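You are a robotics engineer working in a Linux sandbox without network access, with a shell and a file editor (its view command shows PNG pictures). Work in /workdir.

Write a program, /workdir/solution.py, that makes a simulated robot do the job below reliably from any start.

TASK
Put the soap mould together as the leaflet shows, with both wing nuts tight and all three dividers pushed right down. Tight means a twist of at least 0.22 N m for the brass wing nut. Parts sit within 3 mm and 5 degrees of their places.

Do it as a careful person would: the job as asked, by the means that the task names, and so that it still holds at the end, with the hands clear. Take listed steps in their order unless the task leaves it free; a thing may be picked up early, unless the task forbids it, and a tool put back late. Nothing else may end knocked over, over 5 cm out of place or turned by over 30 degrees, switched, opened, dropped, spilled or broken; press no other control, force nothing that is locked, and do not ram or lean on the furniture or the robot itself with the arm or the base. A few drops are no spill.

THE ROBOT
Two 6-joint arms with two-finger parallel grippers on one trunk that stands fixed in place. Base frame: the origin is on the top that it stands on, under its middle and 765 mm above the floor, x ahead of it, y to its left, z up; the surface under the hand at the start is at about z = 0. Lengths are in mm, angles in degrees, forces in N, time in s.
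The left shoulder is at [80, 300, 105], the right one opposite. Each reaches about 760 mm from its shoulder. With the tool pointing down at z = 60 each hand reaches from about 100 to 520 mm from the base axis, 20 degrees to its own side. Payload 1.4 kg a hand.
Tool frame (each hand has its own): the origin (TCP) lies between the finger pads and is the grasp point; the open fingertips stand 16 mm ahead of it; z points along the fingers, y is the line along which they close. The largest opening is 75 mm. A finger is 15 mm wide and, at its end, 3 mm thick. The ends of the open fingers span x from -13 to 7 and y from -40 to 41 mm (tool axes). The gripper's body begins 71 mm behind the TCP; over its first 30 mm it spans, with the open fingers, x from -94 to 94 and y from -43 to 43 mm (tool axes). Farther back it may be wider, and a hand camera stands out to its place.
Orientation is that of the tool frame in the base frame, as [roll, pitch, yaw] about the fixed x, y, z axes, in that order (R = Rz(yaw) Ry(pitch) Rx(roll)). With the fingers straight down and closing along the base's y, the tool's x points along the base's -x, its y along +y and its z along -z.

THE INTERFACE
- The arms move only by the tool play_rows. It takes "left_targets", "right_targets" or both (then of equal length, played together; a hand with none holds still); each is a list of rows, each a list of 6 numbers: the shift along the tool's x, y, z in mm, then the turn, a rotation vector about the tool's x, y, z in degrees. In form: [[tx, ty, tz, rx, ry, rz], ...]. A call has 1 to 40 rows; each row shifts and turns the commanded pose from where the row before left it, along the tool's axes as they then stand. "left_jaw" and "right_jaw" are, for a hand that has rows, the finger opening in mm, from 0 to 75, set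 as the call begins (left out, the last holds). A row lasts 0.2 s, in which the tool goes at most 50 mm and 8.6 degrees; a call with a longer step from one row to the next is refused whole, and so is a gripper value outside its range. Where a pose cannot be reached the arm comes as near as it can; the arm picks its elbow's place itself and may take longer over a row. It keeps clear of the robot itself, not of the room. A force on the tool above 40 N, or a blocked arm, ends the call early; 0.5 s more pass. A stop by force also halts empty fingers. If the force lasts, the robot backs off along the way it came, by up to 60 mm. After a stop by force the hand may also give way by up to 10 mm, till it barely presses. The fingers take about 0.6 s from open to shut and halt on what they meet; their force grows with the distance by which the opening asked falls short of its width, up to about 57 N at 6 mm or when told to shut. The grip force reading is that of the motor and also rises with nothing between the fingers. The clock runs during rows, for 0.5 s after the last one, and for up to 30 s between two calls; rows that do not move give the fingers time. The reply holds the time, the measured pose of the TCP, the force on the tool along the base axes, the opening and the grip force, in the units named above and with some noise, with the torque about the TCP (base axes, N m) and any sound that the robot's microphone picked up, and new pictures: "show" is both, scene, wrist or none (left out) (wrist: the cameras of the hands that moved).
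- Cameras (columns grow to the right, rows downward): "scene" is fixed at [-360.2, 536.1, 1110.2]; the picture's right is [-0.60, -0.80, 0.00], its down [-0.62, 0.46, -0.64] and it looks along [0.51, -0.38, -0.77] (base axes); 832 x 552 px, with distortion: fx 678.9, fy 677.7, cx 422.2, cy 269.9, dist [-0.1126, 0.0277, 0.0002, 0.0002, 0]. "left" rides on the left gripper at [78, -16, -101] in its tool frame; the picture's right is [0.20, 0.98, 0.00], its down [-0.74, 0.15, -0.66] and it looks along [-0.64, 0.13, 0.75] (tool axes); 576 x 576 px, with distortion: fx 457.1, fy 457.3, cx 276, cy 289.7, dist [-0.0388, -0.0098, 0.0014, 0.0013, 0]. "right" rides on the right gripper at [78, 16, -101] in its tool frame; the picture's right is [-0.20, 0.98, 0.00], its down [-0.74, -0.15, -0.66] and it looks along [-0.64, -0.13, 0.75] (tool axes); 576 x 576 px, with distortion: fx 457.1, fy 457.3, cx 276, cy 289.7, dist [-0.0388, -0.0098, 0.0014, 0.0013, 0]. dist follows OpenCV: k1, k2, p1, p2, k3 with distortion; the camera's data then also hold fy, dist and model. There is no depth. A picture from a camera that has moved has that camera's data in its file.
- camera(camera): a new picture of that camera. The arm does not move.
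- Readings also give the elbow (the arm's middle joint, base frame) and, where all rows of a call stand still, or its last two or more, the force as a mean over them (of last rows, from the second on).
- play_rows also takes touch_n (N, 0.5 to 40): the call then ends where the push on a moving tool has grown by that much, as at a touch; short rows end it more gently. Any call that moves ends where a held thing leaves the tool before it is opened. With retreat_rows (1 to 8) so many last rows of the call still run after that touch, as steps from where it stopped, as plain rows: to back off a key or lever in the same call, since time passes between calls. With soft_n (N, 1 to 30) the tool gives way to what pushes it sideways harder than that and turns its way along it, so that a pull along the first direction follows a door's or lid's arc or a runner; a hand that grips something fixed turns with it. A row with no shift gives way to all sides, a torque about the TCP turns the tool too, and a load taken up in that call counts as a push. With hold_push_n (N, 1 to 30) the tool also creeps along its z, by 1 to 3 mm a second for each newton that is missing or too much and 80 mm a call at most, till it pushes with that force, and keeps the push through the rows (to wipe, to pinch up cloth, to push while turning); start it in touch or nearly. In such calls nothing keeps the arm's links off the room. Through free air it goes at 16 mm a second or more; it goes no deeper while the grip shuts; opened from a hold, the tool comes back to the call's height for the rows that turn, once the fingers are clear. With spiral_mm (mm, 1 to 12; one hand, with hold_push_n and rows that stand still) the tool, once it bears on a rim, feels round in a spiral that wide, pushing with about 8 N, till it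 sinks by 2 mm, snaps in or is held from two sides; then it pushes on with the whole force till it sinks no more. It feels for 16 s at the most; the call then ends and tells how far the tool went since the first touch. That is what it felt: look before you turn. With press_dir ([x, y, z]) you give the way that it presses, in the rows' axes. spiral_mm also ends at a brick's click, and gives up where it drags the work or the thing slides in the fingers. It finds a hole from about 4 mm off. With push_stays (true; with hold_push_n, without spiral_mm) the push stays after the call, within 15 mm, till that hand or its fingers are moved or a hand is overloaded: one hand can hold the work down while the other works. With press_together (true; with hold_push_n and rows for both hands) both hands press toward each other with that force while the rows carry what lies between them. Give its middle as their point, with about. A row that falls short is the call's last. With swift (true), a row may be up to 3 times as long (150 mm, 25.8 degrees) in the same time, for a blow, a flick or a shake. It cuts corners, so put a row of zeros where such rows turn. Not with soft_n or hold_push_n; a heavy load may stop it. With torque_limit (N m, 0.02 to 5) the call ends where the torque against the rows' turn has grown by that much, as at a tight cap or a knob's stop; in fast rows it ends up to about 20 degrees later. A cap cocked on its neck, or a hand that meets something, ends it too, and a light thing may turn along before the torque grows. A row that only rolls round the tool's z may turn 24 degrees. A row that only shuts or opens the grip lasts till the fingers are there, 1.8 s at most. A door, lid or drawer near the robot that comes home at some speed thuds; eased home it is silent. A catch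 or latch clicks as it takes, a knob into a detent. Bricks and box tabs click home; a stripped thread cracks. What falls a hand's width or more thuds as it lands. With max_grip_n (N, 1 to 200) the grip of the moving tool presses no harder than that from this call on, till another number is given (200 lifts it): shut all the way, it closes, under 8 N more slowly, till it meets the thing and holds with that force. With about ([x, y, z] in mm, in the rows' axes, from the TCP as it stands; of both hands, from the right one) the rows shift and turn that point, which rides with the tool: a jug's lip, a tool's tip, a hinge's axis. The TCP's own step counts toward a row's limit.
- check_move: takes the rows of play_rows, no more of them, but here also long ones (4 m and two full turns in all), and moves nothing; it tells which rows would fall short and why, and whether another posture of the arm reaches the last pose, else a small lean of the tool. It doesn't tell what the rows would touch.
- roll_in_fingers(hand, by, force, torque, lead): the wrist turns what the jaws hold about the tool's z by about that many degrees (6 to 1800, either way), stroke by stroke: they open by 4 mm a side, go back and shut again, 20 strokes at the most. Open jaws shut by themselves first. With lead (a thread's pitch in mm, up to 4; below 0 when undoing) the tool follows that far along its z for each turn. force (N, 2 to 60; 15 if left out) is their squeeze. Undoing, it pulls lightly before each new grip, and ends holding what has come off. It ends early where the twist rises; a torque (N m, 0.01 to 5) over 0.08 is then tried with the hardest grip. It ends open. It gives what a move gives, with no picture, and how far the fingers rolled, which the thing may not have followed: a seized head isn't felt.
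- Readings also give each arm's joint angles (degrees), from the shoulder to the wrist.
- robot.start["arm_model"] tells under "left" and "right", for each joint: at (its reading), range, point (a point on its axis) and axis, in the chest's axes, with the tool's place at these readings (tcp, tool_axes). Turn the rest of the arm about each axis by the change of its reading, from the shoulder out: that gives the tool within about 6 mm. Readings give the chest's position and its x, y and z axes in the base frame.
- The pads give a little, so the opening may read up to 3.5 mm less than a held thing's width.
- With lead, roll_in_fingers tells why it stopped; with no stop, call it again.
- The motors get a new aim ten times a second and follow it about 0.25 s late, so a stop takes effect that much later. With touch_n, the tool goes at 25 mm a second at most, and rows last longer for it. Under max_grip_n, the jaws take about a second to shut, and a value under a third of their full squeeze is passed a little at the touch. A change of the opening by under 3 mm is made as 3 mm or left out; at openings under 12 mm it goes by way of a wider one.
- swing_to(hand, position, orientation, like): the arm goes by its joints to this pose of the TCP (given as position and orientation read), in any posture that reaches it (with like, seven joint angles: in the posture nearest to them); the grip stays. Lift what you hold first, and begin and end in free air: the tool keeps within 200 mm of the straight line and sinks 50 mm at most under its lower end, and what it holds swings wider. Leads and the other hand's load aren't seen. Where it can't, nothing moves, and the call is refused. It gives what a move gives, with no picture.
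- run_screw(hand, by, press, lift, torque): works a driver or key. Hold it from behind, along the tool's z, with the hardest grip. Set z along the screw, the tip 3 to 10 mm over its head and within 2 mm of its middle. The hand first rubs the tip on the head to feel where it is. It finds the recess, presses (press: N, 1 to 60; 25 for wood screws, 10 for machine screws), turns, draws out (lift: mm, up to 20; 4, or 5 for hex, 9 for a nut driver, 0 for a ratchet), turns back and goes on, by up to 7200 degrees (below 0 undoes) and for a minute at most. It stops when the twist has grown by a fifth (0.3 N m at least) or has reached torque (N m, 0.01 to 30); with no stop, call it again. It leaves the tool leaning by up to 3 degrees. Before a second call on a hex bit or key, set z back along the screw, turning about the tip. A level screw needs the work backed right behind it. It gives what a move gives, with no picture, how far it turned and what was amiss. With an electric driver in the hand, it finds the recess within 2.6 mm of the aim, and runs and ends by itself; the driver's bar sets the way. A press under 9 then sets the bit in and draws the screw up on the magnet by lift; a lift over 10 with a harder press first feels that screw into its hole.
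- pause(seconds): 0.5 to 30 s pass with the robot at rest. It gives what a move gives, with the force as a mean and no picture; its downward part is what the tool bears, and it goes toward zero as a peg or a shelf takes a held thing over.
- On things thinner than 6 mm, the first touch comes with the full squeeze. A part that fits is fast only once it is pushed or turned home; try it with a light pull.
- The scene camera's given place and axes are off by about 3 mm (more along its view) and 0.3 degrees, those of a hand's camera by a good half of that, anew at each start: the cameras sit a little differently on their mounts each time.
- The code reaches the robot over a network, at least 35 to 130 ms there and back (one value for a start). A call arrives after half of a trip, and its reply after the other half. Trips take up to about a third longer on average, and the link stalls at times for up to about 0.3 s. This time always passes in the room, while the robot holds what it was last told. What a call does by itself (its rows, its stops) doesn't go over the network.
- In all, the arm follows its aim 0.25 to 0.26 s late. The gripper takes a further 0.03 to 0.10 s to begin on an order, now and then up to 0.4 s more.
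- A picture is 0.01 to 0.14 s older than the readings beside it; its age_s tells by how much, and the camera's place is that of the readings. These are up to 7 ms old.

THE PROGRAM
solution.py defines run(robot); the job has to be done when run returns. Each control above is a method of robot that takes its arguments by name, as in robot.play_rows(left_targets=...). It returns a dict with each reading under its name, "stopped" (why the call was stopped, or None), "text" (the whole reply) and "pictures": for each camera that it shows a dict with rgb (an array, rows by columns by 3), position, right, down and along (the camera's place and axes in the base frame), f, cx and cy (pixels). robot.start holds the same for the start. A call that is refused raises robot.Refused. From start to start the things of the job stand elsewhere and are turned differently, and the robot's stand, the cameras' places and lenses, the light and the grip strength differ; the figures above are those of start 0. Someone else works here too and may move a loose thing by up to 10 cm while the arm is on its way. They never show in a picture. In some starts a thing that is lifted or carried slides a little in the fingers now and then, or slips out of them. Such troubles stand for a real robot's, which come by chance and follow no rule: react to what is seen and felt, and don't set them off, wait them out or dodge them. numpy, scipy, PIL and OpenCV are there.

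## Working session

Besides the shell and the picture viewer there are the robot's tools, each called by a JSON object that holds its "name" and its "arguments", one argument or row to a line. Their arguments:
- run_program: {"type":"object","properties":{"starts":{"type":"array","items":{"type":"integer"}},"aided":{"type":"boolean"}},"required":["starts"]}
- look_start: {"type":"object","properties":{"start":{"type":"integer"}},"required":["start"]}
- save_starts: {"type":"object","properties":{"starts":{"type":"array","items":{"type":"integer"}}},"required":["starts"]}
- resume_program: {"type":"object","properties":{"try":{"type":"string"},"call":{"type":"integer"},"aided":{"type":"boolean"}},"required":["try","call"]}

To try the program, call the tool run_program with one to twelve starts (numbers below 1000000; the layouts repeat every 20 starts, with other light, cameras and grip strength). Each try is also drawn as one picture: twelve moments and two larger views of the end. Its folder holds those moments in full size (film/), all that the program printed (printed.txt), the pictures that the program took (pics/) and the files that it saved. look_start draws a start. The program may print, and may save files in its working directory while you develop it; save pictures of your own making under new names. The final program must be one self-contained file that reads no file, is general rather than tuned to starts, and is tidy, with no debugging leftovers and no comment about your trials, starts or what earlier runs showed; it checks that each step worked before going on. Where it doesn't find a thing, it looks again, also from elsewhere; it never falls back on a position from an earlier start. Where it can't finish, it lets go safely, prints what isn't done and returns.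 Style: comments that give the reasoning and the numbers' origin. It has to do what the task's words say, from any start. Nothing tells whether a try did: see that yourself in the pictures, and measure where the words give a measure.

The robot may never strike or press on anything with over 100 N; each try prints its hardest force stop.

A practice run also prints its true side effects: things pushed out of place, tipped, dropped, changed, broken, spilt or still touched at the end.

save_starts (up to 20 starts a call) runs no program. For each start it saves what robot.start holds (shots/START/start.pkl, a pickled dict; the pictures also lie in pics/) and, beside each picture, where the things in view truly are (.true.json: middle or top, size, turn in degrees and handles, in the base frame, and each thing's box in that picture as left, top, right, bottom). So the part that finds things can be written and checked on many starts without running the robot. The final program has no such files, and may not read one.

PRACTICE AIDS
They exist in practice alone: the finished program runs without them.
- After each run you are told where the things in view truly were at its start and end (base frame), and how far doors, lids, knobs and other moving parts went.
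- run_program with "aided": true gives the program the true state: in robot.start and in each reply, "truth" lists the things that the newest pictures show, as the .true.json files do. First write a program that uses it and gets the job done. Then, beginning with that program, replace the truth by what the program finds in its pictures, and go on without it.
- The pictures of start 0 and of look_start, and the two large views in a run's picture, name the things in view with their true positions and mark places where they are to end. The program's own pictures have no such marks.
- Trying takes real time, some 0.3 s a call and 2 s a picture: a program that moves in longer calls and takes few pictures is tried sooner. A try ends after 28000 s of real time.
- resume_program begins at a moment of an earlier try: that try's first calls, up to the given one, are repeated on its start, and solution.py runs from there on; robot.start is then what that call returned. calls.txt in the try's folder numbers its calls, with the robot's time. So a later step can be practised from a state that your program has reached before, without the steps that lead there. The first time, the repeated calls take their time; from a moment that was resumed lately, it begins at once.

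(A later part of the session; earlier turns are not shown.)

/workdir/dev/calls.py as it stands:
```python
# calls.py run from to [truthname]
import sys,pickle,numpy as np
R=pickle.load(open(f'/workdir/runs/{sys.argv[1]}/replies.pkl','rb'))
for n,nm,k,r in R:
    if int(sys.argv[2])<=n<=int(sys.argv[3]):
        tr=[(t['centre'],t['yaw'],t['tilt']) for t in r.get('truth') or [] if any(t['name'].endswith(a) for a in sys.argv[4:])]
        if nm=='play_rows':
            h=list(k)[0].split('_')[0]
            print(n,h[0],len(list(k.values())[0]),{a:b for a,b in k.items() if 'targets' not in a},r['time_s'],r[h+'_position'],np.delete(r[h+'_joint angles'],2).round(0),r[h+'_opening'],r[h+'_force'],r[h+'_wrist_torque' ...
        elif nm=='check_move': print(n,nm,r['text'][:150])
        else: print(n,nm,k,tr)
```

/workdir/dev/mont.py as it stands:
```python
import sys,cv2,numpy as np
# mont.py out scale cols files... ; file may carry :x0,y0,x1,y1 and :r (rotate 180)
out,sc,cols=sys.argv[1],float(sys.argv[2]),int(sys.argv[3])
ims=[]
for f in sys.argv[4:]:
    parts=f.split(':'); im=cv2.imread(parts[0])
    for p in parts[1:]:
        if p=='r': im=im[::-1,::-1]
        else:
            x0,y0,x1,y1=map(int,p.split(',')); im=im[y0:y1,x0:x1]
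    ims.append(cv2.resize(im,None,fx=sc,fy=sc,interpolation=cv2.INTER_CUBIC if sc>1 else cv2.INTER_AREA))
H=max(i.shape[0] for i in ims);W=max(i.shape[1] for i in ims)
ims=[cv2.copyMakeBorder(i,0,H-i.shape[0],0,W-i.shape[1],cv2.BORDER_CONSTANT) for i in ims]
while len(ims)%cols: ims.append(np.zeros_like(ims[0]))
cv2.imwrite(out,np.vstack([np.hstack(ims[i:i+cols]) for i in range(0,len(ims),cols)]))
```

{"name": "run_program", "arguments": {
  "starts": [23,39,41,47,49,50,51,52,53,54,55,58],
  "aided": true
}}

```text
start 23: the program ran to its end; ended at 1068 s after 766 calls; force stops 0; side effects: none; picture: runs/040_start23/film.png
truly, at the start (base frame, mm): soap mould base middle [266.0, 25.0, 46.0], turned -90.0 degrees; soap mould side middle [302.0, 372.0, 38.0], turned 1.0 degrees; soap mould end middle [335.0, -170.0, 36.0], turned -85.0 degrees; short soap divider middle [224.0, -333.0, 42.0], turned 0.0 degrees; soap mould side middle [304.0, 302.0, 38.0], turned 1.0 degrees; soap mould end middle [324.0, -264.0, 36.0], turned -90.0 degrees; short soap divider middle [349.0, -334.0, 42.0], turned 0.0 degrees; long soap divider middle [305.0, 232.0, 42.0], turned 1.0 degrees; brass wing nut middle [178.0, -157.0, 17.0], turned 118.0 degrees; brass wing nut middle [209.0, -283.0, 17.0], turned -95.0 degrees; left soap mould parts board middle [303.0, 302.0, 12.0], turned -89.0 degrees; right soap mould parts board middle [285.0, -255.0, 12.0], turned -90.0 degrees; soap mould leaflet middle [549.0, 27.0, 133.0], turned -88.0 degrees; nativity scene ground middle [285.0, 350.0, -209.0], turned 0.0 degrees
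truly, at the end (base frame, mm): soap mould base middle [271.0, 24.0, 46.0], turned -91.0 degrees; soap mould side middle [220.0, 25.0, 46.0], turned -91.0 degrees; soap mould end middle [268.0, -89.0, 48.0], turned -91.0 degrees; short soap divider middle [270.0, -8.0, 54.0], turned 179.0 degrees; soap mould side middle [322.0, 22.0, 46.0], turned -91.0 degrees; soap mould end middle [273.0, 135.0, 48.0], turned 89.0 degrees; short soap divider middle [271.0, 54.0, 54.0], turned -1.0 degrees; long soap divider middle [271.0, 23.0, 54.0], turned -91.0 degrees; brass wing nut middle [268.0, -98.0, 87.0], turned 162.0 degrees; brass wing nut middle [274.0, 146.0, 87.0], turned -119.0 degrees; left soap mould parts board middle [303.0, 302.0, 12.0], turned -89.0 degrees; right soap mould parts board middle [284.0, -255.0, 12.0], turned -90.0 degrees; soap mould leaflet middle [549.0, 27.0, 133.0], turned -88.0 degrees
The mould is together.

start 39: the program ran to its end; ended at 973 s after 669 calls; force stops 1, the hardest at 42 N; side effects: none; picture: runs/040_start39/film.png
truly, at the start (base frame, mm): soap mould base middle [286.0, 79.0, 46.0], turned -95.0 degrees; soap mould side middle [346.0, 417.0, 38.0], turned -4.0 degrees; soap mould end middle [336.0, -146.0, 36.0], turned -95.0 degrees; short soap divider middle [224.0, -276.0, 42.0], turned -5.0 degrees; soap mould side middle [341.0, 347.0, 38.0], turned -4.0 degrees; soap mould end middle [330.0, -215.0, 36.0], turned -95.0 degrees; short soap divider middle [349.0, -287.0, 42.0], turned -5.0 degrees; long soap divider middle [336.0, 277.0, 42.0], turned -4.0 degrees; brass wing nut middle [160.0, -139.0, 17.0], turned 161.0 degrees; brass wing nut middle [202.0, -210.0, 17.0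], turned 11.0 degrees; left soap mould parts board middle [341.0, 347.0, 12.0], turned -94.0 degrees; right soap mould parts board middle [291.0, -203.0, 12.0], turned -95.0 degrees; soap mould leaflet middle [561.0, 51.0, 133.0], turned -93.0 degrees
truly, at the end (base frame, mm): soap mould base middle [283.0, 77.0, 46.0], turned -97.0 degrees; soap mould side middle [334.0, 71.0, 46.0], turned -97.0 degrees; soap mould end middle [296.0, 189.0, 48.0], turned 83.0 degrees; short soap divider middle [280.0, 46.0, 54.0], turned 174.0 degrees; soap mould side middle [233.0, 83.0, 46.0], turned -97.0 degrees; soap mould end middle [271.0, -35.0, 48.0], turned -97.0 degrees; short soap divider middle [287.0, 108.0, 54.0], turned -7.0 degrees; long soap divider middle [284.0, 77.0, 54.0], turned -96.0 degrees; brass wing nut middle [297.0, 199.0, 87.0], turned -126.0 degrees; brass wing nut middle [269.0, -44.0, 87.0], turned -2.0 degrees; left soap mould parts board middle [341.0, 347.0, 12.0], turned -94.0 degrees; right soap mould parts board middle [291.0, -204.0, 12.0], turned -95.0 degrees; soap mould leaflet middle [561.0, 51.0, 133.0], turned -93.0 degrees
The mould is together.

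start 41: the program ran to its end; ended at 1094 s after 783 calls; force stops 1, the hardest at 62 N; side effects: none; picture: runs/040_start41/film.png
truly, at the start (base frame, mm): soap mould base middle [318.0, 54.0, 46.0], turned -90.0 degrees; soap mould side middle [357.0, 398.0, 38.0], turned -1.0 degrees; soap mould end middle [387.0, -165.0, 36.0], turned -90.0 degrees; short soap divider middle [286.0, -305.0, 42.0], turned 0.0 degrees; soap mould side middle [356.0, 328.0, 38.0], turned -1.0 degrees; soap mould end middle [387.0, -235.0, 36.0], turned -90.0 degrees; short soap divider middle [411.0, -305.0, 42.0], turned 0.0 degrees; long soap divider middle [356.0, 258.0, 42.0], turned -1.0 degrees; brass wing nut middle [226.0, -175.0, 17.0], turned -88.0 degrees; brass wing nut middle [218.0, -264.0, 17.0], turned 167.0 degrees; left soap mould parts board middle [356.0, 328.0, 12.0], turned -91.0 degrees; right soap mould parts board middle [347.0, -227.0, 12.0], turned -90.0 degrees; soap mould leaflet middle [593.0, 45.0, 133.0], turned -90.0 degrees
truly, at the end (base frame, mm): soap mould base middle [322.0, 54.0, 46.0], turned -91.0 degrees; soap mould side middle [272.0, 55.0, 46.0], turned -91.0 degrees; soap mould end middle [325.0, 167.0, 48.0], turned 89.0 degrees; short soap divider middle [322.0, 23.0, 54.0], turned -1.0 degrees; soap mould side middle [374.0, 53.0, 46.0], turned -91.0 degrees; soap mould end middle [320.0, -59.0, 48.0], turned -91.0 degrees; short soap divider middle [323.0, 85.0, 54.0], turned -1.0 degrees; long soap divider middle [323.0, 54.0, 54.0], turned -91.0 degrees; brass wing nut middle [319.0, -68.0, 87.0], turned -57.0 degrees; brass wing nut middle [325.0, 176.0, 87.0], turned 101.0 degrees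; left soap mould parts board middle [356.0, 328.0, 12.0], turned -91.0 degrees; right soap mould parts board middle [325.0, -268.0, 12.0], turned -77.0 degrees; soap mould leaflet middle [593.0, 45.0, 133.0], turned -90.0 degrees
The mould is together.

start 47: the program ran to its end; ended at 964 s after 655 calls; force stops 0; side effects: none; picture: runs/040_start47/film.png
truly, at the start (base frame, mm): soap mould base middle [306.0, 66.0, 46.0], turned -93.0 degrees; soap mould side middle [384.0, 412.0, 38.0], turned -5.0 degrees; soap mould end middle [364.0, -157.0, 36.0], turned -93.0 degrees; short soap divider middle [257.0, -290.0, 42.0], turned -3.0 degrees; soap mould side middle [378.0, 342.0, 38.0], turned -5.0 degrees; soap mould end middle [360.0, -226.0, 36.0], turned -93.0 degrees; short soap divider middle [382.0, -297.0, 42.0], turned -3.0 degrees; long soap divider middle [372.0, 272.0, 42.0], turned -5.0 degrees; brass wing nut middle [195.0, -134.0, 16.0], turned 44.0 degrees; brass wing nut middle [213.0, -242.0, 17.0], turned -108.0 degrees; left soap mould parts board middle [378.0, 342.0, 12.0], turned -95.0 degrees; right soap mould parts board middle [321.0, -216.0, 12.0], turned -93.0 degrees; soap mould leaflet middle [594.0, 43.0, 133.0], turned -94.0 degrees
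truly, at the end (base frame, mm): soap mould base middle [308.0, 65.0, 46.0], turned -92.0 degrees; soap mould side middle [360.0, 63.0, 46.0], turned -92.0 degrees; soap mould end middle [305.0, -48.0, 48.0], turned -92.0 degrees; short soap divider middle [308.0, 33.0, 54.0], turned 179.0 degrees; soap mould side middle [257.0, 66.0, 46.0], turned -92.0 degrees; soap mould end middle [311.0, 177.0, 48.0], turned 88.0 degrees; short soap divider middle [310.0, 96.0, 54.0], turned -2.0 degrees; long soap divider middle [309.0, 64.0, 54.0], turned -91.0 degrees; brass wing nut middle [312.0, 187.0, 87.0], turned -88.0 degrees; left soap mould parts board middle [378.0, 342.0, 12.0], turned -95.0 degrees; right soap mould parts board middle [321.0, -216.0, 12.0], turned -93.0 degrees; soap mould leaflet middle [594.0, 43.0, 133.0], turned -94.0 degrees
The mould is together.

start 49: the program ran to its end; ended at 1002 s after 710 calls; force stops 1, the hardest at 40 N; side effects: none; picture: runs/040_start49/film.png
truly, at the start (base frame, mm): soap mould base middle [252.0, 104.0, 46.0], turned -93.0 degrees; soap mould side middle [298.0, 452.0, 38.0], turned -3.0 degrees; soap mould end middle [312.0, -118.0, 36.0], turned -93.0 degrees; short soap divider middle [205.0, -253.0, 42.0], turned -3.0 degrees; soap mould side middle [295.0, 382.0, 38.0], turned -3.0 degrees; soap mould end middle [309.0, -188.0, 36.0], turned -93.0 degrees; short soap divider middle [330.0, -258.0, 42.0], turned -3.0 degrees; long soap divider middle [292.0, 312.0, 42.0], turned -3.0 degrees; brass wing nut middle [145.0, -70.0, 17.0], turned 160.0 degrees; brass wing nut middle [164.0, -201.0, 17.0], turned -179.0 degrees; left soap mould parts board middle [295.0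, 382.0, 12.0], turned -93.0 degrees; right soap mould parts board middle [269.0, -177.0, 12.0], turned -93.0 degrees; soap mould leaflet middle [522.0, 91.0, 133.0], turned -92.0 degrees
truly, at the end (base frame, mm): soap mould base middle [254.0, 104.0, 46.0], turned -94.0 degrees; soap mould side middle [305.0, 100.0, 46.0], turned -94.0 degrees; soap mould end middle [247.0, -8.0, 48.0], turned -94.0 degrees; short soap divider middle [256.0, 135.0, 54.0], turned 176.0 degrees; soap mould side middle [203.0, 107.0, 46.0], turned -94.0 degrees; soap mould end middle [261.0, 216.0, 48.0], turned 86.0 degrees; short soap divider middle [253.0, 73.0, 54.0], turned -3.0 degrees; long soap divider middle [254.0, 104.0, 54.0], turned -94.0 degrees; brass wing nut middle [262.0, 226.0, 87.0], turned -42.0 degrees; brass wing nut middle [245.0, -18.0, 87.0], turned -41.0 degrees; left soap mould parts board middle [295.0, 382.0, 12.0], turned -93.0 degrees; right soap mould parts board middle [269.0, -177.0, 12.0], turned -93.0 degrees; soap mould leaflet middle [522.0, 91.0, 133.0], turned -92.0 degrees
The mould is together.

start 50: the program ran to its end; ended at 933 s after 667 calls; force stops 1, the hardest at 42 N; side effects: none; picture: runs/040_start50/film.png
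truly, at the start (base frame, mm): soap mould base middle [310.0, 70.0, 46.0], turned -85.0 degrees; soap mould side middle [357.0, 430.0, 38.0], turned 2.0 degrees; short soap divider middle [308.0, -284.0, 42.0], turned 5.0 degrees; soap mould side middle [360.0, 360.0, 38.0], turned 2.0 degrees; soap mould end middle [401.0, -206.0, 36.0], turned -85.0 degrees; short soap divider middle [432.0, -273.0, 42.0], turned 5.0 degrees; long soap divider middle [362.0, 290.0, 42.0], turned 2.0 degrees; brass wing nut middle [206.0, -144.0, 9.0], turned 34.0 degrees; left soap mould parts board middle [360.0, 360.0, 12.0], turned -88.0 degrees; right soap mould parts board middle [361.0, -201.0, 12.0], turned -85.0 degrees; soap mould leaflet middle [610.0, 89.0, 133.0], turned -87.0 degrees
truly, at the end (base frame, mm): soap mould base middle [312.0, 69.0, 46.0], turned -87.0 degrees; soap mould side middle [363.0, 71.0, 46.0], turned -87.0 degrees; soap mould end middle [306.0, 180.0, 48.0], turned 93.0 degrees; short soap divider middle [314.0, 38.0, 54.0], turned 4.0 degrees; soap mould side middle [261.0, 66.0, 46.0], turned -87.0 degrees; soap mould end middle [318.0, -44.0, 48.0], turned -87.0 degrees; short soap divider middle [310.0, 99.0, 54.0], turned 3.0 degrees; long soap divider middle [312.0, 68.0, 54.0], turned -87.0 degrees; brass wing nut middle [305.0, 191.0, 87.0], turned -107.0 degrees; left soap mould parts board middle [360.0, 361.0, 12.0], turned -88.0 degrees; right soap mould parts board middle [361.0, -201.0, 12.0], turned -85.0 degrees; soap mould leaflet middle [610.0, 89.0, 133.0], turned -87.0 degrees
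The mould is together.

start 51: the program ran to its end; ended at 982 s after 712 calls; force stops 0; side effects: none; picture: runs/040_start51/film.png
truly, at the start (base frame, mm): soap mould base middle [312.0, 69.0, 46.0], turned -98.0 degrees; soap mould side middle [392.0, 411.0, 38.0], turned -8.0 degrees; soap mould end middle [351.0, -158.0, 36.0], turned -98.0 degrees; short soap divider middle [232.0, -282.0, 42.0], turned -8.0 degrees; soap mould side middle [382.0, 342.0, 38.0], turned -8.0 degrees; soap mould end middle [341.0, -227.0, 36.0], turned -98.0 degrees; short soap divider middle [356.0, -299.0, 42.0], turned -8.0 degrees; long soap divider middle [372.0, 272.0, 42.0], turned -8.0 degrees; brass wing nut middle [240.0, -138.0, 17.0], turned 62.0 degrees; brass wing nut middle [207.0, -209.0, 20.0], turned -98.0 degrees; left soap mould parts board middle [381.0, 342.0, 12.0], turned -98.0 degrees; right soap mould parts board middle [302.0, -213.0, 12.0], turned -98.0 degrees; soap mould leaflet middle [580.0, 30.0, 133.0], turned -97.0 degrees
truly, at the end (base frame, mm): soap mould base middle [320.0, 66.0, 46.0], turned -98.0 degrees; soap mould side middle [371.0, 59.0, 46.0], turned -98.0 degrees; soap mould end middle [335.0, 178.0, 48.0], turned 82.0 degrees; short soap divider middle [316.0, 36.0, 54.0], turned 172.0 degrees; soap mould side middle [270.0, 73.0, 46.0], turned -98.0 degrees; soap mould end middle [305.0, -45.0, 48.0], turned -98.0 degrees; short soap divider middle [324.0, 97.0, 54.0], turned -8.0 degrees; long soap divider middle [320.0, 66.0, 54.0], turned -98.0 degrees; brass wing nut middle [336.0, 187.0, 87.0], turned -98.0 degrees; brass wing nut middle [303.0, -55.0, 87.0], turned -153.0 degrees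; left soap mould parts board middle [381.0, 342.0, 12.0], turned -98.0 degrees; right soap mould parts board middle [302.0, -213.0, 12.0], turned -98.0 degrees; soap mould leaflet middle [580.0, 30.0, 133.0], turned -97.0 degrees
The mould is together.

start 52: the program ran to its end; ended at 1044 s after 699 calls; force stops 1, the hardest at 40 N; side effects: none; picture: runs/040_start52/film.png
truly, at the start (base frame, mm): soap mould base middle [315.0, 62.0, 46.0], turned -89.0 degrees; soap mould side middle [377.0, 412.0, 38.0], turned -4.0 degrees; soap mould end middle [374.0, -155.0, 36.0], turned -92.0 degrees; short soap divider middle [269.0, -291.0, 42.0], turned -2.0 degrees; soap mould side middle [372.0, 342.0, 38.0], turned -4.0 degrees; soap mould end middle [372.0, -225.0, 36.0], turned -92.0 degrees; short soap divider middle [394.0, -295.0, 42.0], turned -2.0 degrees; long soap divider middle [367.0, 272.0, 42.0], turned -4.0 degrees; brass wing nut middle [186.0, -137.0, 9.0], turned 164.0 degrees; brass wing nut middle [200.0, -196.0, 17.0], turned -34.0 degrees; left soap mould parts board middle [372.0, 342.0, 12.0], turned -94.0 degrees; right soap mould parts board middle [332.0, -215.0, 12.0], turned -92.0 degrees; soap mould leaflet middle [592.0, 46.0, 133.0], turned -93.0 degrees
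truly, at the end (base frame, mm): soap mould base middle [317.0, 62.0, 46.0], turned -89.0 degrees; soap mould side middle [368.0, 62.0, 46.0], turned -89.0 degrees; soap mould end middle [319.0, -51.0, 48.0], turned -89.0 degrees; short soap divider middle [317.0, 30.0, 54.0], turned 1.0 degrees; soap mould side middle [266.0, 61.0, 46.0], turned -89.0 degrees; soap mould end middle [315.0, 174.0, 48.0], turned 91.0 degrees; short soap divider middle [316.0, 92.0, 54.0], turned 0.0 degrees; long soap divider middle [317.0, 61.0, 54.0], turned -89.0 degrees; brass wing nut middle [319.0, -60.0, 87.0], turned 47.0 degrees; brass wing nut middle [315.0, 184.0, 87.0], turned 162.0 degrees; left soap mould parts board middle [372.0, 342.0, 12.0], turned -94.0 degrees; right soap mould parts board middle [332.0, -215.0, 12.0], turned -92.0 degrees; soap mould leaflet middle [592.0, 46.0, 133.0], turned -93.0 degrees
The mould is together.

start 53: the program ran to its end; ended at 888 s after 640 calls; force stops 0; side effects: none; picture: runs/040_start53/film.png
truly, at the start (base frame, mm): soap mould base middle [256.0, 128.0, 46.0], turned -89.0 degrees; soap mould side middle [288.0, 486.0, 38.0], turned 3.0 degrees; soap mould end middle [319.0, -78.0, 36.0], turned -88.0 degrees; short soap divider middle [223.0, -220.0, 42.0], turned 2.0 degrees; soap mould side middle [292.0, 416.0, 38.0], turned 3.0 degrees; soap mould end middle [321.0, -148.0, 36.0], turned -88.0 degrees; short soap divider middle [348.0, -217.0, 42.0], turned 2.0 degrees; long soap divider middle [295.0, 346.0, 42.0], turned 3.0 degrees; brass wing nut middle [171.0, -77.0, 17.0], turned -142.0 degrees; brass wing nut middle [167.0, -161.0, 17.0], turned 43.0 degrees; left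 soap mould parts board middle [291.0, 416.0, 12.0], turned -87.0 degrees; soap mould leaflet middle [546.0, 148.0, 133.0], turned -86.0 degrees; right soap mould parts board middle [280.0, -141.0, 12.0], turned -88.0 degrees
truly, at the end (base frame, mm): soap mould base middle [257.0, 127.0, 46.0], turned -89.0 degrees; soap mould side middle [206.0, 125.0, 46.0], turned -89.0 degrees; soap mould end middle [255.0, 239.0, 48.0], turned 91.0 degrees; short soap divider middle [258.0, 96.0, 54.0], turned -178.0 degrees; soap mould side middle [308.0, 127.0, 46.0], turned -89.0 degrees; soap mould end middle [260.0, 14.0, 48.0], turned -89.0 degrees; short soap divider middle [257.0, 158.0, 54.0], turned 1.0 degrees; long soap divider middle [257.0, 127.0, 54.0], turned -89.0 degrees; brass wing nut middle [255.0, 249.0, 87.0], turned -30.0 degrees; left soap mould parts board middle [291.0, 416.0, 12.0], turned -87.0 degrees; soap mould leaflet middle [546.0, 148.0, 133.0], turned -86.0 degrees; right soap mould parts board middle [280.0, -141.0, 12.0], turned -88.0 degrees
The mould is together.

start 54: the program ran to its end; ended at 1054 s after 752 calls; force stops 1, the hardest at 43 N; side effects: none; picture: runs/040_start54/film.png
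truly, at the start (base frame, mm): soap mould base middle [289.0, 106.0, 46.0], turned -94.0 degrees; soap mould side middle [384.0, 443.0, 38.0], turned -4.0 degrees; soap mould end middle [349.0, -118.0, 36.0], turned -93.0 degrees; short soap divider middle [241.0, -251.0, 42.0], turned -3.0 degrees; soap mould side middle [379.0, 373.0, 38.0], turned -4.0 degrees; soap mould end middle [345.0, -187.0, 36.0], turned -93.0 degrees; short soap divider middle [366.0, -258.0, 42.0], turned -3.0 degrees; long soap divider middle [374.0, 303.0, 42.0], turned -4.0 degrees; brass wing nut middle [214.0, -107.0, 20.0], turned -93.0 degrees; left soap mould parts board middle [379.0, 373.0, 12.0], turned -94.0 degrees; right soap mould parts board middle [305.0, -177.0, 12.0], turned -93.0 degrees; soap mould leaflet middle [599.0, 77.0, 133.0], turned -93.0 degrees
truly, at the end (base frame, mm): soap mould base middle [294.0, 109.0, 46.0], turned -100.0 degrees; soap mould side middle [344.0, 100.0, 46.0], turned -100.0 degrees; soap mould end middle [276.0, -2.0, 48.0], turned -100.0 degrees; short soap divider middle [289.0, 78.0, 54.0], turned 171.0 degrees; soap mould side middle [244.0, 117.0, 46.0], turned -100.0 degrees; soap mould end middle [312.0, 219.0, 48.0], turned 80.0 degrees; short soap divider middle [298.0, 139.0, 54.0], turned -9.0 degrees; long soap divider middle [294.0, 108.0, 54.0], turned -99.0 degrees; brass wing nut middle [314.0, 229.0, 87.0], turned -88.0 degrees; left soap mould parts board middle [379.0, 373.0, 12.0], turned -94.0 degrees; right soap mould parts board middle [305.0, -177.0, 12.0], turned -93.0 degrees; soap mould leaflet middle [599.0, 77.0, 133.0], turned -93.0 degrees
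The mould is together.

start 55: the program ran to its end; ended at 1038 s after 728 calls; force stops 0; side effects: none; picture: runs/040_start55/film.png
truly, at the start (base frame, mm): soap mould base middle [295.0, 93.0, 46.0], turned -95.0 degrees; soap mould side middle [386.0, 433.0, 38.0], turned -7.0 degrees; soap mould end middle [345.0, -132.0, 36.0], turned -95.0 degrees; short soap divider middle [233.0, -262.0, 42.0], turned -5.0 degrees; soap mould side middle [378.0, 363.0, 38.0], turned -7.0 degrees; soap mould end middle [338.0, -201.0, 36.0], turned -95.0 degrees; short soap divider middle [357.0, -273.0, 42.0], turned -5.0 degrees; long soap divider middle [370.0, 294.0, 42.0], turned -7.0 degrees; brass wing nut middle [201.0, -92.0, 17.0], turned -153.0 degrees; brass wing nut middle [221.0, -197.0, 17.0], turned 15.0 degrees; left soap mould parts board middle [378.0, 363.0, 12.0], turned -97.0 degrees; right soap mould parts board middle [299.0, -189.0, 12.0], turned -95.0 degrees; soap mould leaflet middle [584.0, 57.0, 133.0], turned -96.0 degrees
truly, at the end (base frame, mm): soap mould base middle [300.0, 92.0, 46.0], turned -98.0 degrees; soap mould side middle [351.0, 85.0, 46.0], turned -98.0 degrees; soap mould end middle [284.0, -19.0, 48.0], turned -98.0 degrees; short soap divider middle [304.0, 124.0, 54.0], turned 172.0 degrees; soap mould side middle [250.0, 99.0, 46.0], turned -98.0 degrees; soap mould end middle [316.0, 203.0, 48.0], turned 82.0 degrees; short soap divider middle [296.0, 62.0, 54.0], turned -7.0 degrees; long soap divider middle [300.0, 92.0, 54.0], turned -98.0 degrees; brass wing nut middle [317.0, 213.0, 87.0], turned 39.0 degrees; brass wing nut middle [282.0, -28.0, 87.0], turned -50.0 degrees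; left soap mould parts board middle [378.0, 363.0, 12.0], turned -97.0 degrees; right soap mould parts board middle [299.0, -189.0, 12.0], turned -95.0 degrees; soap mould leaflet middle [584.0, 57.0, 133.0], turned -96.0 degrees
The mould is together.

start 58: the program ran to its end; ended at 1071 s after 755 calls; force stops 0; side effects: none; picture: runs/040_start58/film.png
truly, at the start (base frame, mm): soap mould base middle [305.0, 80.0, 46.0], turned -97.0 degrees; soap mould side middle [375.0, 424.0, 38.0], turned -7.0 degrees; soap mould end middle [349.0, -145.0, 36.0], turned -97.0 degrees; short soap divider middle [233.0, -272.0, 42.0], turned -7.0 degrees; soap mould side middle [367.0, 355.0, 38.0], turned -7.0 degrees; soap mould end middle [340.0, -215.0, 36.0], turned -97.0 degrees; short soap divider middle [357.0, -287.0, 42.0], turned -7.0 degrees; long soap divider middle [359.0, 285.0, 42.0], turned -7.0 degrees; brass wing nut middle [160.0, -108.0, 9.0], turned -96.0 degrees; brass wing nut middle [233.0, -166.0, 17.0], turned 101.0 degrees; left soap mould parts board middle [367.0, 355.0, 12.0], turned -97.0 degrees; right soap mould parts board middle [302.0, -202.0, 12.0], turned -97.0 degrees; soap mould leaflet middle [573.0, 48.0, 133.0], turned -96.0 degrees
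truly, at the end (base frame, mm): soap mould base middle [305.0, 77.0, 46.0], turned -97.0 degrees; soap mould side middle [355.0, 71.0, 46.0], turned -97.0 degrees; soap mould end middle [291.0, -35.0, 48.0], turned -97.0 degrees; short soap divider middle [301.0, 46.0, 54.0], turned 173.0 degrees; soap mould side middle [254.0, 83.0, 46.0], turned -97.0 degrees; soap mould end middle [318.0, 188.0, 48.0], turned 83.0 degrees; short soap divider middle [308.0, 107.0, 54.0], turned -7.0 degrees; long soap divider middle [305.0, 77.0, 54.0], turned -97.0 degrees; brass wing nut middle [290.0, -44.0, 87.0], turned 83.0 degrees; brass wing nut middle [320.0, 198.0, 87.0], turned -124.0 degrees; left soap mould parts board middle [367.0, 355.0, 12.0], turned -97.0 degrees; right soap mould parts board middle [302.0, -202.0, 12.0], turned -97.0 degrees; soap mould leaflet middle [573.0, 48.0, 133.0], turned -96.0 degrees
The mould is together.
```

```bash
cd /workdir; bash dev/sm.sh 040 | sed -E 's/( \([0-9]+ moved [a-z]+\))+/ (m)/g' | cut -c1-420; grep -h "MOVED" runs/040_start41/log.txt | cut -c1-160 | head -20
```

```text
23:  Lsi0.1 Lsi0.1 Ren2. Ren4.2 Rnu25w10/2>w44/57.T02 Rnu24w10/1>w44/65.T02 Llo0. (m)P Rsh6.P Rsh10.1 [646 right arm can't reach there]>>.5PP 1068s 3443s
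39:  Lsi0. Lsi0.1 Ren2. Ren15_ Len1. Rnu10w44/33.2T02 Rnu24w10/4>w44/52.T02 Llo0. {538 the force on the tool passed its limit at 42 N (th}P Rsh13.1 Rsh5. [622 SWIVEL]pQPP 973s 2953s
41:  Lsi0. Lsi0. Ren2. Ren14_ Len1. Rnu26w10/18>w44/59.T02 PUSH@373 (m) Rnu16 (m) {401 the force on the tool passed its limit at 62 N (th} [401 right arm was stopped: stopped in] Rnu26 [427 nut isn't where it was] PUSH@437 [438 right arm finds no free way] PUSH@438 Rnu26w45/31 Rnu27w10/12>w44/64.T02 Llo0.P Rsh6.2 Rsh4. [740 SWIVEL]pQPP 1094s 3195s
47:  Lsi0. Lsi0.1 Ren2. Ren14_ Len1. Rnu23w44/8>w17/68.T02 Rnu25w10/17>w44/62.T02 Llo0.P Rsh7. Rsh5.1 [606 right arm can't reach there].PP 964s 2933s
49:  Lsi0. Lsi0. Ren2. Ren15_ Len2. Lnu10w44/51.T02 Lnu21 [325 nut has shifted] Rnu24w10/1>w44/51. {452 the force on the tool passed its limit at 40 N (th} [452 left arm was stopped: stopped in]T02 Llo0.P Rsh5. Lsh2.1 Rsh6.4 [667 SWIVEL]pQPPP 1002s 3037s
50:  (m) Lsi0w12/5. Lsi0. Ren2. Ren14_ Len1. Rnu22w44/12>w17/81.T02 Rnu26w10/19>w44/61.T02 Llo0. {541 the force on the tool passed its limit at 42 N (th}P Rsh6.1 Rsh3.2 [626 SWIVEL]pQPP 933s 2869s
51:  Lsi0.1 Lsi0. Ren2. Ren14_ Len1. Rnu0w44/10.T02 Rnu27w10/13>w44/63.T02 Llo0.P Rsh11.2 Rsh7.2 [598 right arm can't reach there]>>.3pPPPP 982s 3106s
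52:  Lsi0. Lsi0.3 Ren2. Ren14_ Len1. Lnu24w10/23>w44/57.T02 Rnu24w10/1>w44/59.T02 Llo0.p {571 the force on the tool passed its limit at 40 N (th}P Rsh6. Rsh7.3 [655 SWIVEL]pQPP 1044s 3112s
53:  Lsi0. Lsi0. Ren2. Len7. Rnu8w44/36.T02 Rnu24 [304 left arm fell short] Rnu24w10/1>w44/65.T02 Llo0.P Rsh6.3 Lsh3. Rsh7. [600 SWIVEL]pQPP 888s 2759s
54:  (m) Lsi0w12/0. Lsi0.2 Ren2. Ren14_ Len1. Rnu0w45/11.T02 Rnu25w10/20>w45/62.T02 Llo0. {522 the force on the tool passed its limit at 43 N (th}pP Rsh8. Lsh2. Rsh42>>. [708 SWIVEL]pQPP 1054s 3248s
55:  Lsi0. Lsi0. Ren2. Ren14_ Len1. Rnu8w44/34.3T02 Rnu24w10/23>w44/55.T02 Llo0.P Rsh5.4 Lsh3. Rsh6. [682 SWIVEL]pQPP 1038s 3157s
58:  Lsi0. Lsi0.5 Ren2 {177 the held thing left the tool; the commanded pose i} [177 end slipped from the fingers] Ren2. Ren24>_ Len1. Rnu23w44/9>w17/72.T02 Rnu24w10/1>w44/59.T02 Llo0.pP Rsh13. Rsh5. [713 SWIVEL]pQPP 1071s 3232s
382 532s MOVED short soap divider [286.0, -305.0, 42.0] 0.00 -> [283.0, -355.0, 42.0] 12.00 2
382 532s MOVED short soap divider [411.0, -305.0, 42.0] 0.00 -> [405.0, -328.0, 42.0] 12.00 0
382 532s MOVED right soap mould parts board [347.0, -227.0, 12.0] -90.00 -> [325.0, -266.0, 12.0] -78.00 0
401 560s MOVED short soap divider [284.0, -354.0, 42.0] 12.00 -> [285.0, -359.0, 42.0] 13.00 3
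401 560s MOVED brass wing nut [208.0, -363.0, 17.0] -167.00 -> [204.0, -360.0, 14.0] -166.00 131
```

```bash
cd /workdir && awk '$1>=365 && $1<=470' runs/040_start41/log.txt | grep -v "CHECKPOINT" | cut -c1-190; python3 dev/calls.py 040_start41 376 383 nut | cut -c1-250;  python3 dev/calls.py 040_start41 396 403 nut | cut -c1-250; ls runs/040_start41 | grep -E "^o0(3[6-9]|4[0-6])" | tr '\n' ' '
```

```text
366 506s   twist 298.49 0.21 16.50 [2.3 1.3 5.6] -2.95
367 508s   twist 288.74 0.33 16.70 [1.1 -1.0 2.0] -2.92
368 509s   twist 284.74 0.31 16.70 [-3.6 -2.9 0.2] -3.09
369 510s   twist 280.74 0.35 16.70 [1.1 0.2 3.2] -2.79
370 512s   twist 276.74 0.36 16.70 [-4.6 -3.1 0.3] -2.69
373 516s     see right 0.9/0.07 ba:56/0.62 le:19/0.84 ri:48/0.69 si:35/0.66 si:40/0.86 en:10/0.64 en:47/0.70 *nu:61/0.42
373 516s   wings True -160.34 (35.03 0.13)
373 516s tight 0.02 (35.03 0.13) [322.1 51.9 -0.4 0.2 -0.0 89.8]
373 516s push nut right [226.6 -241.6 29.1 84.0 145.5 -40.5] [-26.4 -98.5 0.0]
380 525s     see right 2.1/0.21 ri:49/0.74 sh:24/0.73 sh:14/0.82 nu:63/0.72
382 532s MOVED short soap divider [286.0, -305.0, 42.0] 0.00 -> [283.0, -355.0, 42.0] 12.00 2
382 532s MOVED short soap divider [411.0, -305.0, 42.0] 0.00 -> [405.0, -328.0, 42.0] 12.00 0
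382 532s MOVED right soap mould parts board [347.0, -227.0, 12.0] -90.00 -> [325.0, -266.0, 12.0] -78.00 0
392 538s     see right 0.7/0.09 ri:49/0.07 sh:26/0.06
392 538s   find? nut [199.4 -343.8 20.0] [207.6 -367.4 9.7] 97.40 1 [15.6 15.1 13.2 13.1 13.0]
396 546s     see right 0.1/0.01 ri:54/0.10 sh:20/0.01
396 546s   find? nut [207.6 -367.4 9.7] [207.2 -364.9 15.2] 89.16 2 [29.2 28.0 27.2 27.2 26.8]
396 546s     see right 0.5/0.03 ri:54/0.10 sh:20/0.01 *nu:59/0.64
396 546s found nut [207.9 -364.1 16.1] 89.31
396 546s carry nut right 15.52 True [0.0 13.0 20.8 93.5 -93.5 49.7] [322.7 173.8 83.2 -0.1 0.2 -150.3]
401 560s MOVED short soap divider [284.0, -354.0, 42.0] 12.00 -> [285.0, -359.0, 42.0] 13.00 3
401 560s MOVED brass wing nut [208.0, -363.0, 17.0] -167.00 -> [204.0, -360.0, 14.0] -166.00 131
401 560s STOPPED stopped in row 27 (right hand): the force on the tool passed its limit at 62 N (the readings are from after the stop); the commanded pose is now the measured one
401 560s TROUBLE the right arm was stopped: stopped in row 27 (right hand): the force on the tool passed its limit at 62 N (the readings are from after the stop); the commanded pose is now t
406 564s     see right 0.3/0.01 *ri:169/0.13 sh:13/0.03 sh:28/0.25
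412 568s     see right 0.4/0.14 ba:33/0.62 *ri:210/0.11 si:13/0.84 en:12/0.60 sh:34/0.06 sh:11/0.01
416 573s     see right 0.6/0.27 ba:38/0.70 si:10/0.47 en:10/0.31 sh:15/0.02
416 573s   find? right board [347.5 -227.4 20.0] [326.7 -268.4 10.8] 0.16 1 [61.5 61.5 61.5 61.5 56.6]
420 581s     see right 0.6/0.44 ba:32/0.71 si:23/0.66 en:29/0.75 sh:36/0.70 sh:34/0.69
420 581s   find? right board [326.7 -268.4 10.8] [326.7 -268.5 11.0] 0.19 2 [157.3 157.3 157.2 157.2 157.1]
420 581s     see right 0.3/0.05 ba:32/0.72 *ri:197/0.60 si:23/0.65 en:28/0.76 sh:28/0.83 sh:26/0.83
420 581s found right board [326.4 -269.0 11.1] 0.19
420 581s carry nut right 25.76 False [1.0 20.1 2.4 77.0 -0.0 0.0] [287.7 -10.3 166.0 -29.1 74.4 96.7]
427 595s     see right 1.5/0.26 ri:97/0.65 sh:34/0.79 *nu:45/0.27
427 595s TROUBLE the nut isn't where it was
432 599s     see right 0.2/0.12 ri:63/0.72 sh:30/0.78
432 599s   find? nut [207.9 -364.1 20.0] [203.5 -360.7 14.7] 124.54 1 [16.5 8.3 7.9 5.8 5.3]
437 602s     see right 0.7/0.15 ri:135/0.65 sh:44/0.85 sh:17/0.60
437 602s   find? nut [203.5 -360.7 14.7] [203.7 -360.6 14.0] 131.82 2 [33.5 32.9 23.5 23.3 18.1]
437 602s     see right 0.1/0.02 ri:134/0.66 sh:44/0.85 sh:17/0.61 *nu:50/0.65
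437 602s found nut [203.5 -360.4 14.0] 131.44
437 602s push nut right [237.9 -338.2 27.5 104.6 -136.3 9.2] [-32.0 -18.5 0.0]
438 602s TROUBLE the right arm finds no free way
438 602s push nut right [233.0 -330.9 28.0 120.2 -120.2 -0.0] [-26.2 -26.2 0.0]
444 614s     see right 0.6/0.18 ri:84/0.62 sh:25/0.83 nu:64/0.62
451 629s     see right 0.8/0.26 ri:29/0.76 sh:17/0.79
451 629s   find? nut [182.7 -381.5 20.0] [196.2 -372.6 6.8] 98.33 1 [16.9 16.9 16.8 16.1 16.1]
455 639s     see right 0.4/0.19 ri:139/0.62 sh:17/0.78 sh:8/0.60
455 639s   find? nut [196.2 -372.6 6.8] [196.2 -371.5 9.0] 90.61 2 [31.8 31.0 30.9 30.2 30.2]
455 639s     see right 0.1/0.01 ri:139/0.63 sh:17/0.78 sh:8/0.60 *nu:39/0.61
455 639s found nut [196.0 -371.5 9.4] 89.37
455 639s carry nut right 26.06 False [-0.0 13.8 12.9 46.7 -46.7 80.9] [294.7 -9.8 237.0 -52.3 91.3 137.7]
460 653s     see right 0.9/0.17 ri:51/0.77 sh:24/0.83 *nu:53/0.71
462 655s     see right 0.4/0.04 ri:46/0.77 sh:22/0.87 *nu:55/0.68
464 658s gripped [-0.2 -0.1 -0.7 0.3 0.0 0.2] 44.60 tilt 31.21 sink 0.22 2.15
466 660s     see right 0.2/0.07 ri:52/0.78 sh:25/0.86 *nu:52/0.66
466 660s held inf True False [0.3 14.6 15.2 48.8 -39.6 79.0] [322.5 173.4 83.1 0.2 -0.1 89.7]
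376 check_move every row is in reach
377 check_move every row is in reach
378 check_move every row is in reach
379 r 22 {'right_jaw': 10.0} 525.1 [221.1, -240.1, 71.2] [ 25.  -1. 121.  80. 110.  84.] 10.5 [-2.6, -1.5, -1.3] 0.01  [([319.0, -71.0, 87.0], -56.0, 0), ([220.0, -265.0, 17.0], 167.0, 90)]
380 camera {'camera': 'right'} [([319.0, -71.0, 87.0], -56.0, 0), ([220.0, -265.0, 17.0], 167.0, 90)]
381 r 8 {} 527.6 [220.1, -240.7, 31.9] [ 25.   2. 127.  70. 110.  84.] 10.5 [-1.7, 0.3, 1.9] -0.02  [([319.0, -71.0, 87.0], -56.0, 0), ([220.0, -265.0, 17.0], 167.0, 90)]
382 r 21 {} 532.4 [197.2, -338.7, 30.3] [  0. -12. 139.  62. 116.  58.] 10.5 [3.7, 2.1, 1.9] 0.08  [([319.0, -71.0, 87.0], -56.0, 0), ([208.0, -363.0, 17.0], -171.0, 90)]
383 r 6 {} 534.2 [196.9, -339.8, 68.9] [  0. -15. 132.  72. 116.  57.] 10.5 [-0.3, -0.5, -2.0] 0.02  [([319.0, -71.0, 87.0], -56.0, 0), ([208.0, -363.0, 17.0], -167.0, 90)]
396 camera {'camera': 'right'} [([319.0, -71.0, 87.0], -56.0, 0), ([208.0, -363.0, 17.0], -167.0, 90)]
397 check_move right hand would fall short: row 4, 5, 6, 7, 8, 9, 10, 11, 12 (row 4: the arm would meet the robot's body; short by 4.0 mm and 6.0 degrees; another po
398 check_move right hand would fall short: row 4, 5, 6, 7, 8, 9, 10, 11, 12 (row 4: the arm would meet the robot's body; short by 2.0 mm and 4.0 degrees; another po
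399 check_move every row is in reach
400 check_move every row is in reach
401 r 27 {'right_jaw': 63.4} 560.5 [230.4, -357.7, 92.0] [  2. -21. 131.  69. 126.  73.] 62.9 [-3.1, 0.8, 4.8] 0.1 stopped in row 27 (right hand): the force on the tool passed its limit [([319.0, -71.0, 87.0], -56.0, 0), ([204.0, -360.0, 14.0], -166.
402 check_move every row is in reach
403 check_move every row is in reach
o0363_right.jpg o0373_right.jpg o0380_right.jpg o0392_right.jpg o0396_right.jpg o0406_right.jpg o0412_right.jpg o0416_right.jpg o0420_right.jpg o0427_right.jpg o0432_right.jpg o0437_right.jpg o0444_right.jpg o0451_right.jpg o0455_right.jpg o0460_right.jpg o0462_right.jpg o0466_right.jpg 
```

```bash
cd /workdir && R=runs/040_start41; python3 dev/mont.py v/a.png 0.8 3 $R/o0380_right.jpg $R/o0392_right.jpg $R/o0396_right.jpg $R/o0420_right.jpg $R/o0437_right.jpg $R/o0455_right.jpg
```

```text
(no output)
```

View /workdir/v/a.png

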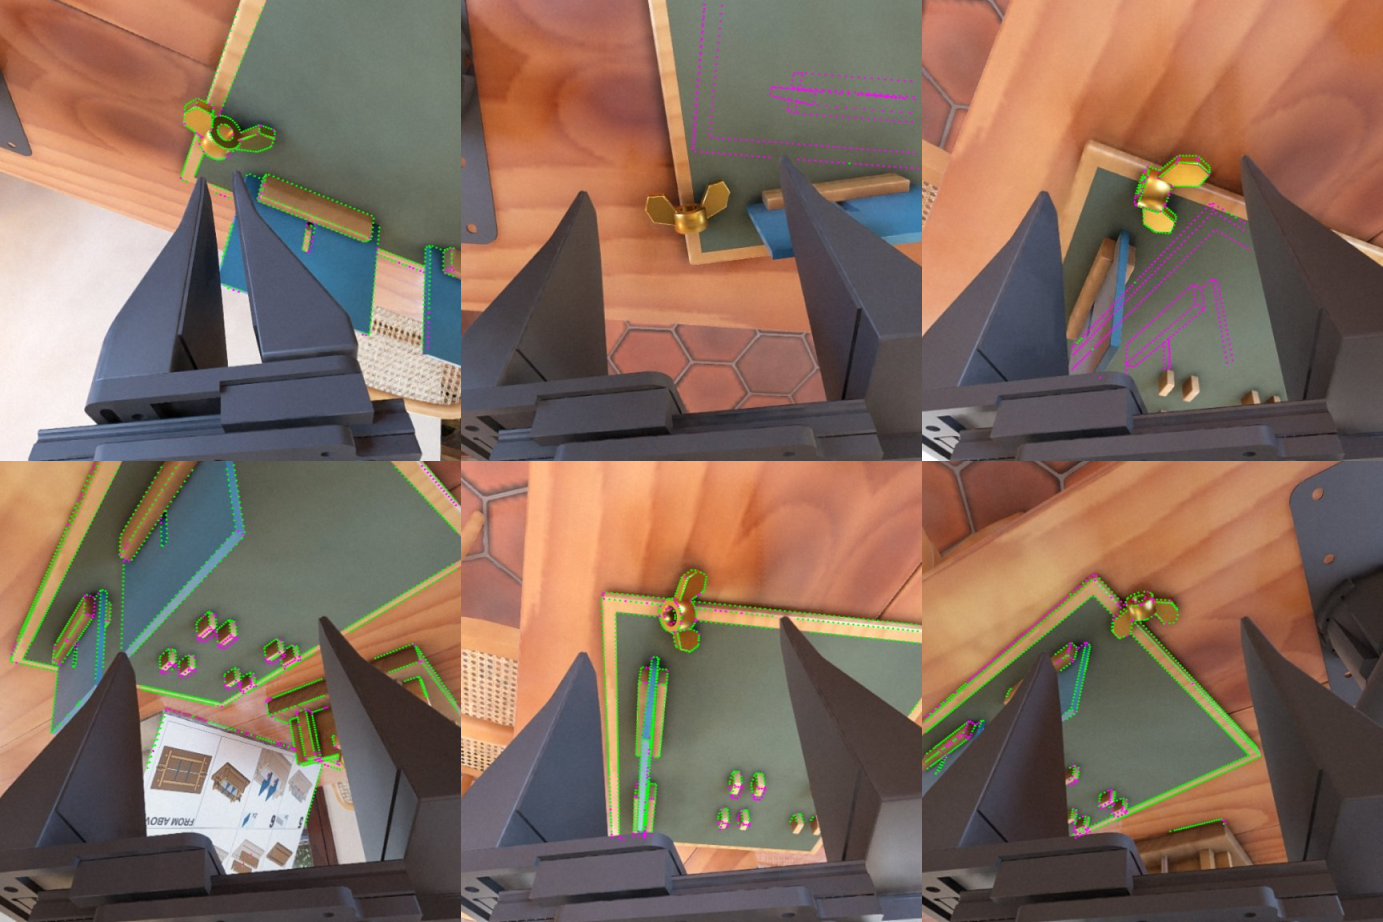

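```bash
cd /workdir && awk '$1>=436 && $1<=462' runs/040_start49/log.txt | grep -v "CHECKPOINT\|see " | cut -c1-150; python3 dev/calls.py 040_start49 447 453 nut | cut -c1-220; echo; python3 dev/calls.py 040_start58 172 179 end | cut -c1-260; grep -h twist runs/040_start5[0-3]/log.txt | awk '{printf "%s ", $5} END{print ""}'; grep -h "gauge" runs/040_start*/log.txt
```

```text
439 695s   stroke 179.88 0.22 0.52 44.50 [-2.3 -2.3 5.7] 0.05
442 707s STOPPED stopped in row 22 (left hand): the torque grew by the amount asked; the commanded pose is now the measured one
442 707s   stroke 165.49 0.09 -0.05 44.50 [-0.2 -0.1 1.1] -0.07
446 713s   twist 159.16 0.25 16.30 [2.5 -0.4 10.4] -1.93
447 715s   twist 152.41 0.23 16.50 [1.2 -0.5 10.2] -2.09
448 716s   twist 144.16 0.32 16.50 [2.0 -0.3 10.3] -2.03
449 718s   twist 140.16 0.28 16.30 [1.9 -1.7 10.8] -2.10
450 719s   twist 135.66 0.31 16.30 [0.9 0.2 10.4] -2.04
451 720s   twist 131.66 0.35 16.30 [0.4 2.2 9.0] -2.06
452 722s STOPPED stopped in row 4 (left hand): the force on the tool passed its limit at 40 N (the readings are from after the stop); the commanded po
452 722s TROUBLE the left arm was stopped: stopped in row 4 (left hand): the force on the tool passed its limit at 40 N (the readings are from after t
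455 725s arc 9.79 0.00 80.00
459 728s   wings True 93.07 (64.81 0.00)
447 l 4 {} 714.7 [259.4, 229.8, 99.1] [ 21.  -1. 112.  72.  91.  -6.] 16.5 [1.8, -0.5, 9.6] 0.23  [([261.0, 225.0, 87.0], -8.0, 0), ([245.0, -18.0, 87.0], -41.0, 0)]
448 l 4 {} 716.1 [259.3, 230.3, 99.2] [ 22.  -1. 112.  72.  91. -13.] 16.5 [0.0, -0.4, 8.8] 0.32  [([261.0, 225.0, 87.0], -14.0, 0), ([245.0, -18.0, 87.0], -41.0, 0)]
449 l 4 {} 717.5 [259.2, 230.4, 99.1] [ 23.  -2. 112.  72.  91. -16.] 16.3 [0.6, -2.4, 10.7] 0.28  [([261.0, 225.0, 87.0], -17.0, 0), ([245.0, -18.0, 87.0], -41.0, 0)]
450 l 4 {} 718.9 [259.4, 231.2, 99.2] [ 24.  -2. 112.  72.  91. -20.] 16.3 [0.3, -0.5, 10.3] 0.31  [([261.0, 225.0, 87.0], -21.0, 0), ([245.0, -18.0, 87.0], -41.0, 0)]
451 l 4 {} 720.2 [259.5, 231.2, 99.2] [ 24.  -2. 113.  72.  91. -23.] 16.3 [0.0, 1.9, 8.7] 0.35  [([261.0, 225.0, 87.0], -25.0, 0), ([245.0, -18.0, 87.0], -41.0, 0)]
452 l 4 {} 721.6 [259.4, 231.7, 99.6] [ 25.  -2. 113.  72.  91. -26.] 16.3 [0.3, 1.1, 1.3] 0.0 stopped in row 4 (left hand): the force on the tool passed its limit a [([261.0, 225.0, 87.0], -28.0, 0), ([245.0, -18.0, 87.
453 l 1 {'left_jaw': 26.3} 722.4 [258.7, 231.6, 99.2] [ 25.  -2. 113.  72.  91. -26.] 26.4 [-1.4, 1.7, 0.1] 0.0  [([261.0, 225.0, 87.0], -28.0, 0), ([245.0, -18.0, 87.0], -41.0, 0)]

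172 camera {'camera': 'right'} [([349.0, -145.0, 36.0], -97.0, 0), ([340.0, -215.0, 36.0], -97.0, 0)]
173 r 4 {} 183.9 [342.6, -229.6, 60.1] [ 20.   7. 112.  59.  86. -65.] 47.2 [-1.1, 0.2, 1.2] 0.01  [([349.0, -145.0, 36.0], -97.0, 0), ([340.0, -215.0, 36.0], -97.0, 0)]
174 r 1 {} 184.7 [342.6, -228.7, 58.9] [ 20.   7. 112.  58.  86. -65.] 47.2 [-0.1, -0.9, 2.8] -0.02  [([349.0, -145.0, 36.0], -97.0, 0), ([340.0, -215.0, 36.0], -97.0, 0)]
175 r 1 {} 185.5 [340.7, -228.3, 57.8] [ 20.   7. 112.  58.  86. -64.] 47.2 [3.5, 1.0, 1.2] 0.05  [([349.0, -145.0, 36.0], -97.0, 0), ([340.0, -215.0, 36.0], -97.0, 0)]
176 r 1 {'right_jaw': 0.0} 186.9 [340.9, -228.7, 57.7] [ 20.   7. 112.  58.  86. -65.] 28.4 [3.1, 0.9, 1.6] 0.02  [([349.0, -145.0, 36.0], -97.0, 0), ([341.0, -215.0, 36.0], -97.0, 0)]
177 r 5 {} 188.6 [339.7, -228.8, 96.2] [ 20.   5. 105.  67.  86. -65.] 0.0 [1.2, 0.8, -0.9] 0.02 stopped in row 5 (right hand): the held thing left the tool; the comma [([349.0, -145.0, 36.0], -97.0, 0), ([342.0, -209.0, 40.0], 57.0, 90)]
178 r 1 {'right_jaw': 10.0} 189.6 [340.0, -228.9, 96.0] [ 20.   5. 105.  67.  86. -65.] 10.1 [0.2, -0.6, 0.5] -0.01  [([349.0, -145.0, 36.0], -97.0, 0), ([342.0, -209.0, 40.0], 57.0, 90)]
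179 check_move every row is in reach
0.23 0.29 0.29 0.33 0.30 0.27 0.39 0.38 0.21 0.24 0.26 0.30 0.29 0.30 0.28 0.26 0.34 0.43 0.22 0.26 0.28 0.29 0.27 0.35 0.34 0.22 0.27 0.30 0.24 0.31 0.35 0.36 0.25 0.23 0.29 0.32 0.32 0.34 0.38 0.18 0.26 0.22 0.32 0.33 0.31 0.32 0.33 0.39 0.47 0.21 0.17 0.22 0.45 0.44 0.09 0.21 0.28 0.33 0.34 0.35 
217 238s   gauge False [0.0 0.0 0.0 0.0 0.0 -0.0]
223 245s   gauge True [-0.3 23.5 19.7 30.7 -0.1 0.6]
257 284s   gauge False [0.2 1.0 -0.2 1.6 -0.3 0.2]
262 290s   gauge False [-0.3 -0.7 1.9 -0.6 0.1 0.1]
268 297s   gauge True [0.1 1.2 0.8 -0.4 0.0 -0.0]
608 897s   gauge False [-0.0 -0.0 -0.0 0.0 0.0 -0.0]
78 86s   gauge True [-0.3 -0.4 -28.9 -0.3 0.4 -0.2]
110 115s   gauge True [1.6 0.0 -24.1 0.1 0.2 -0.2]
```

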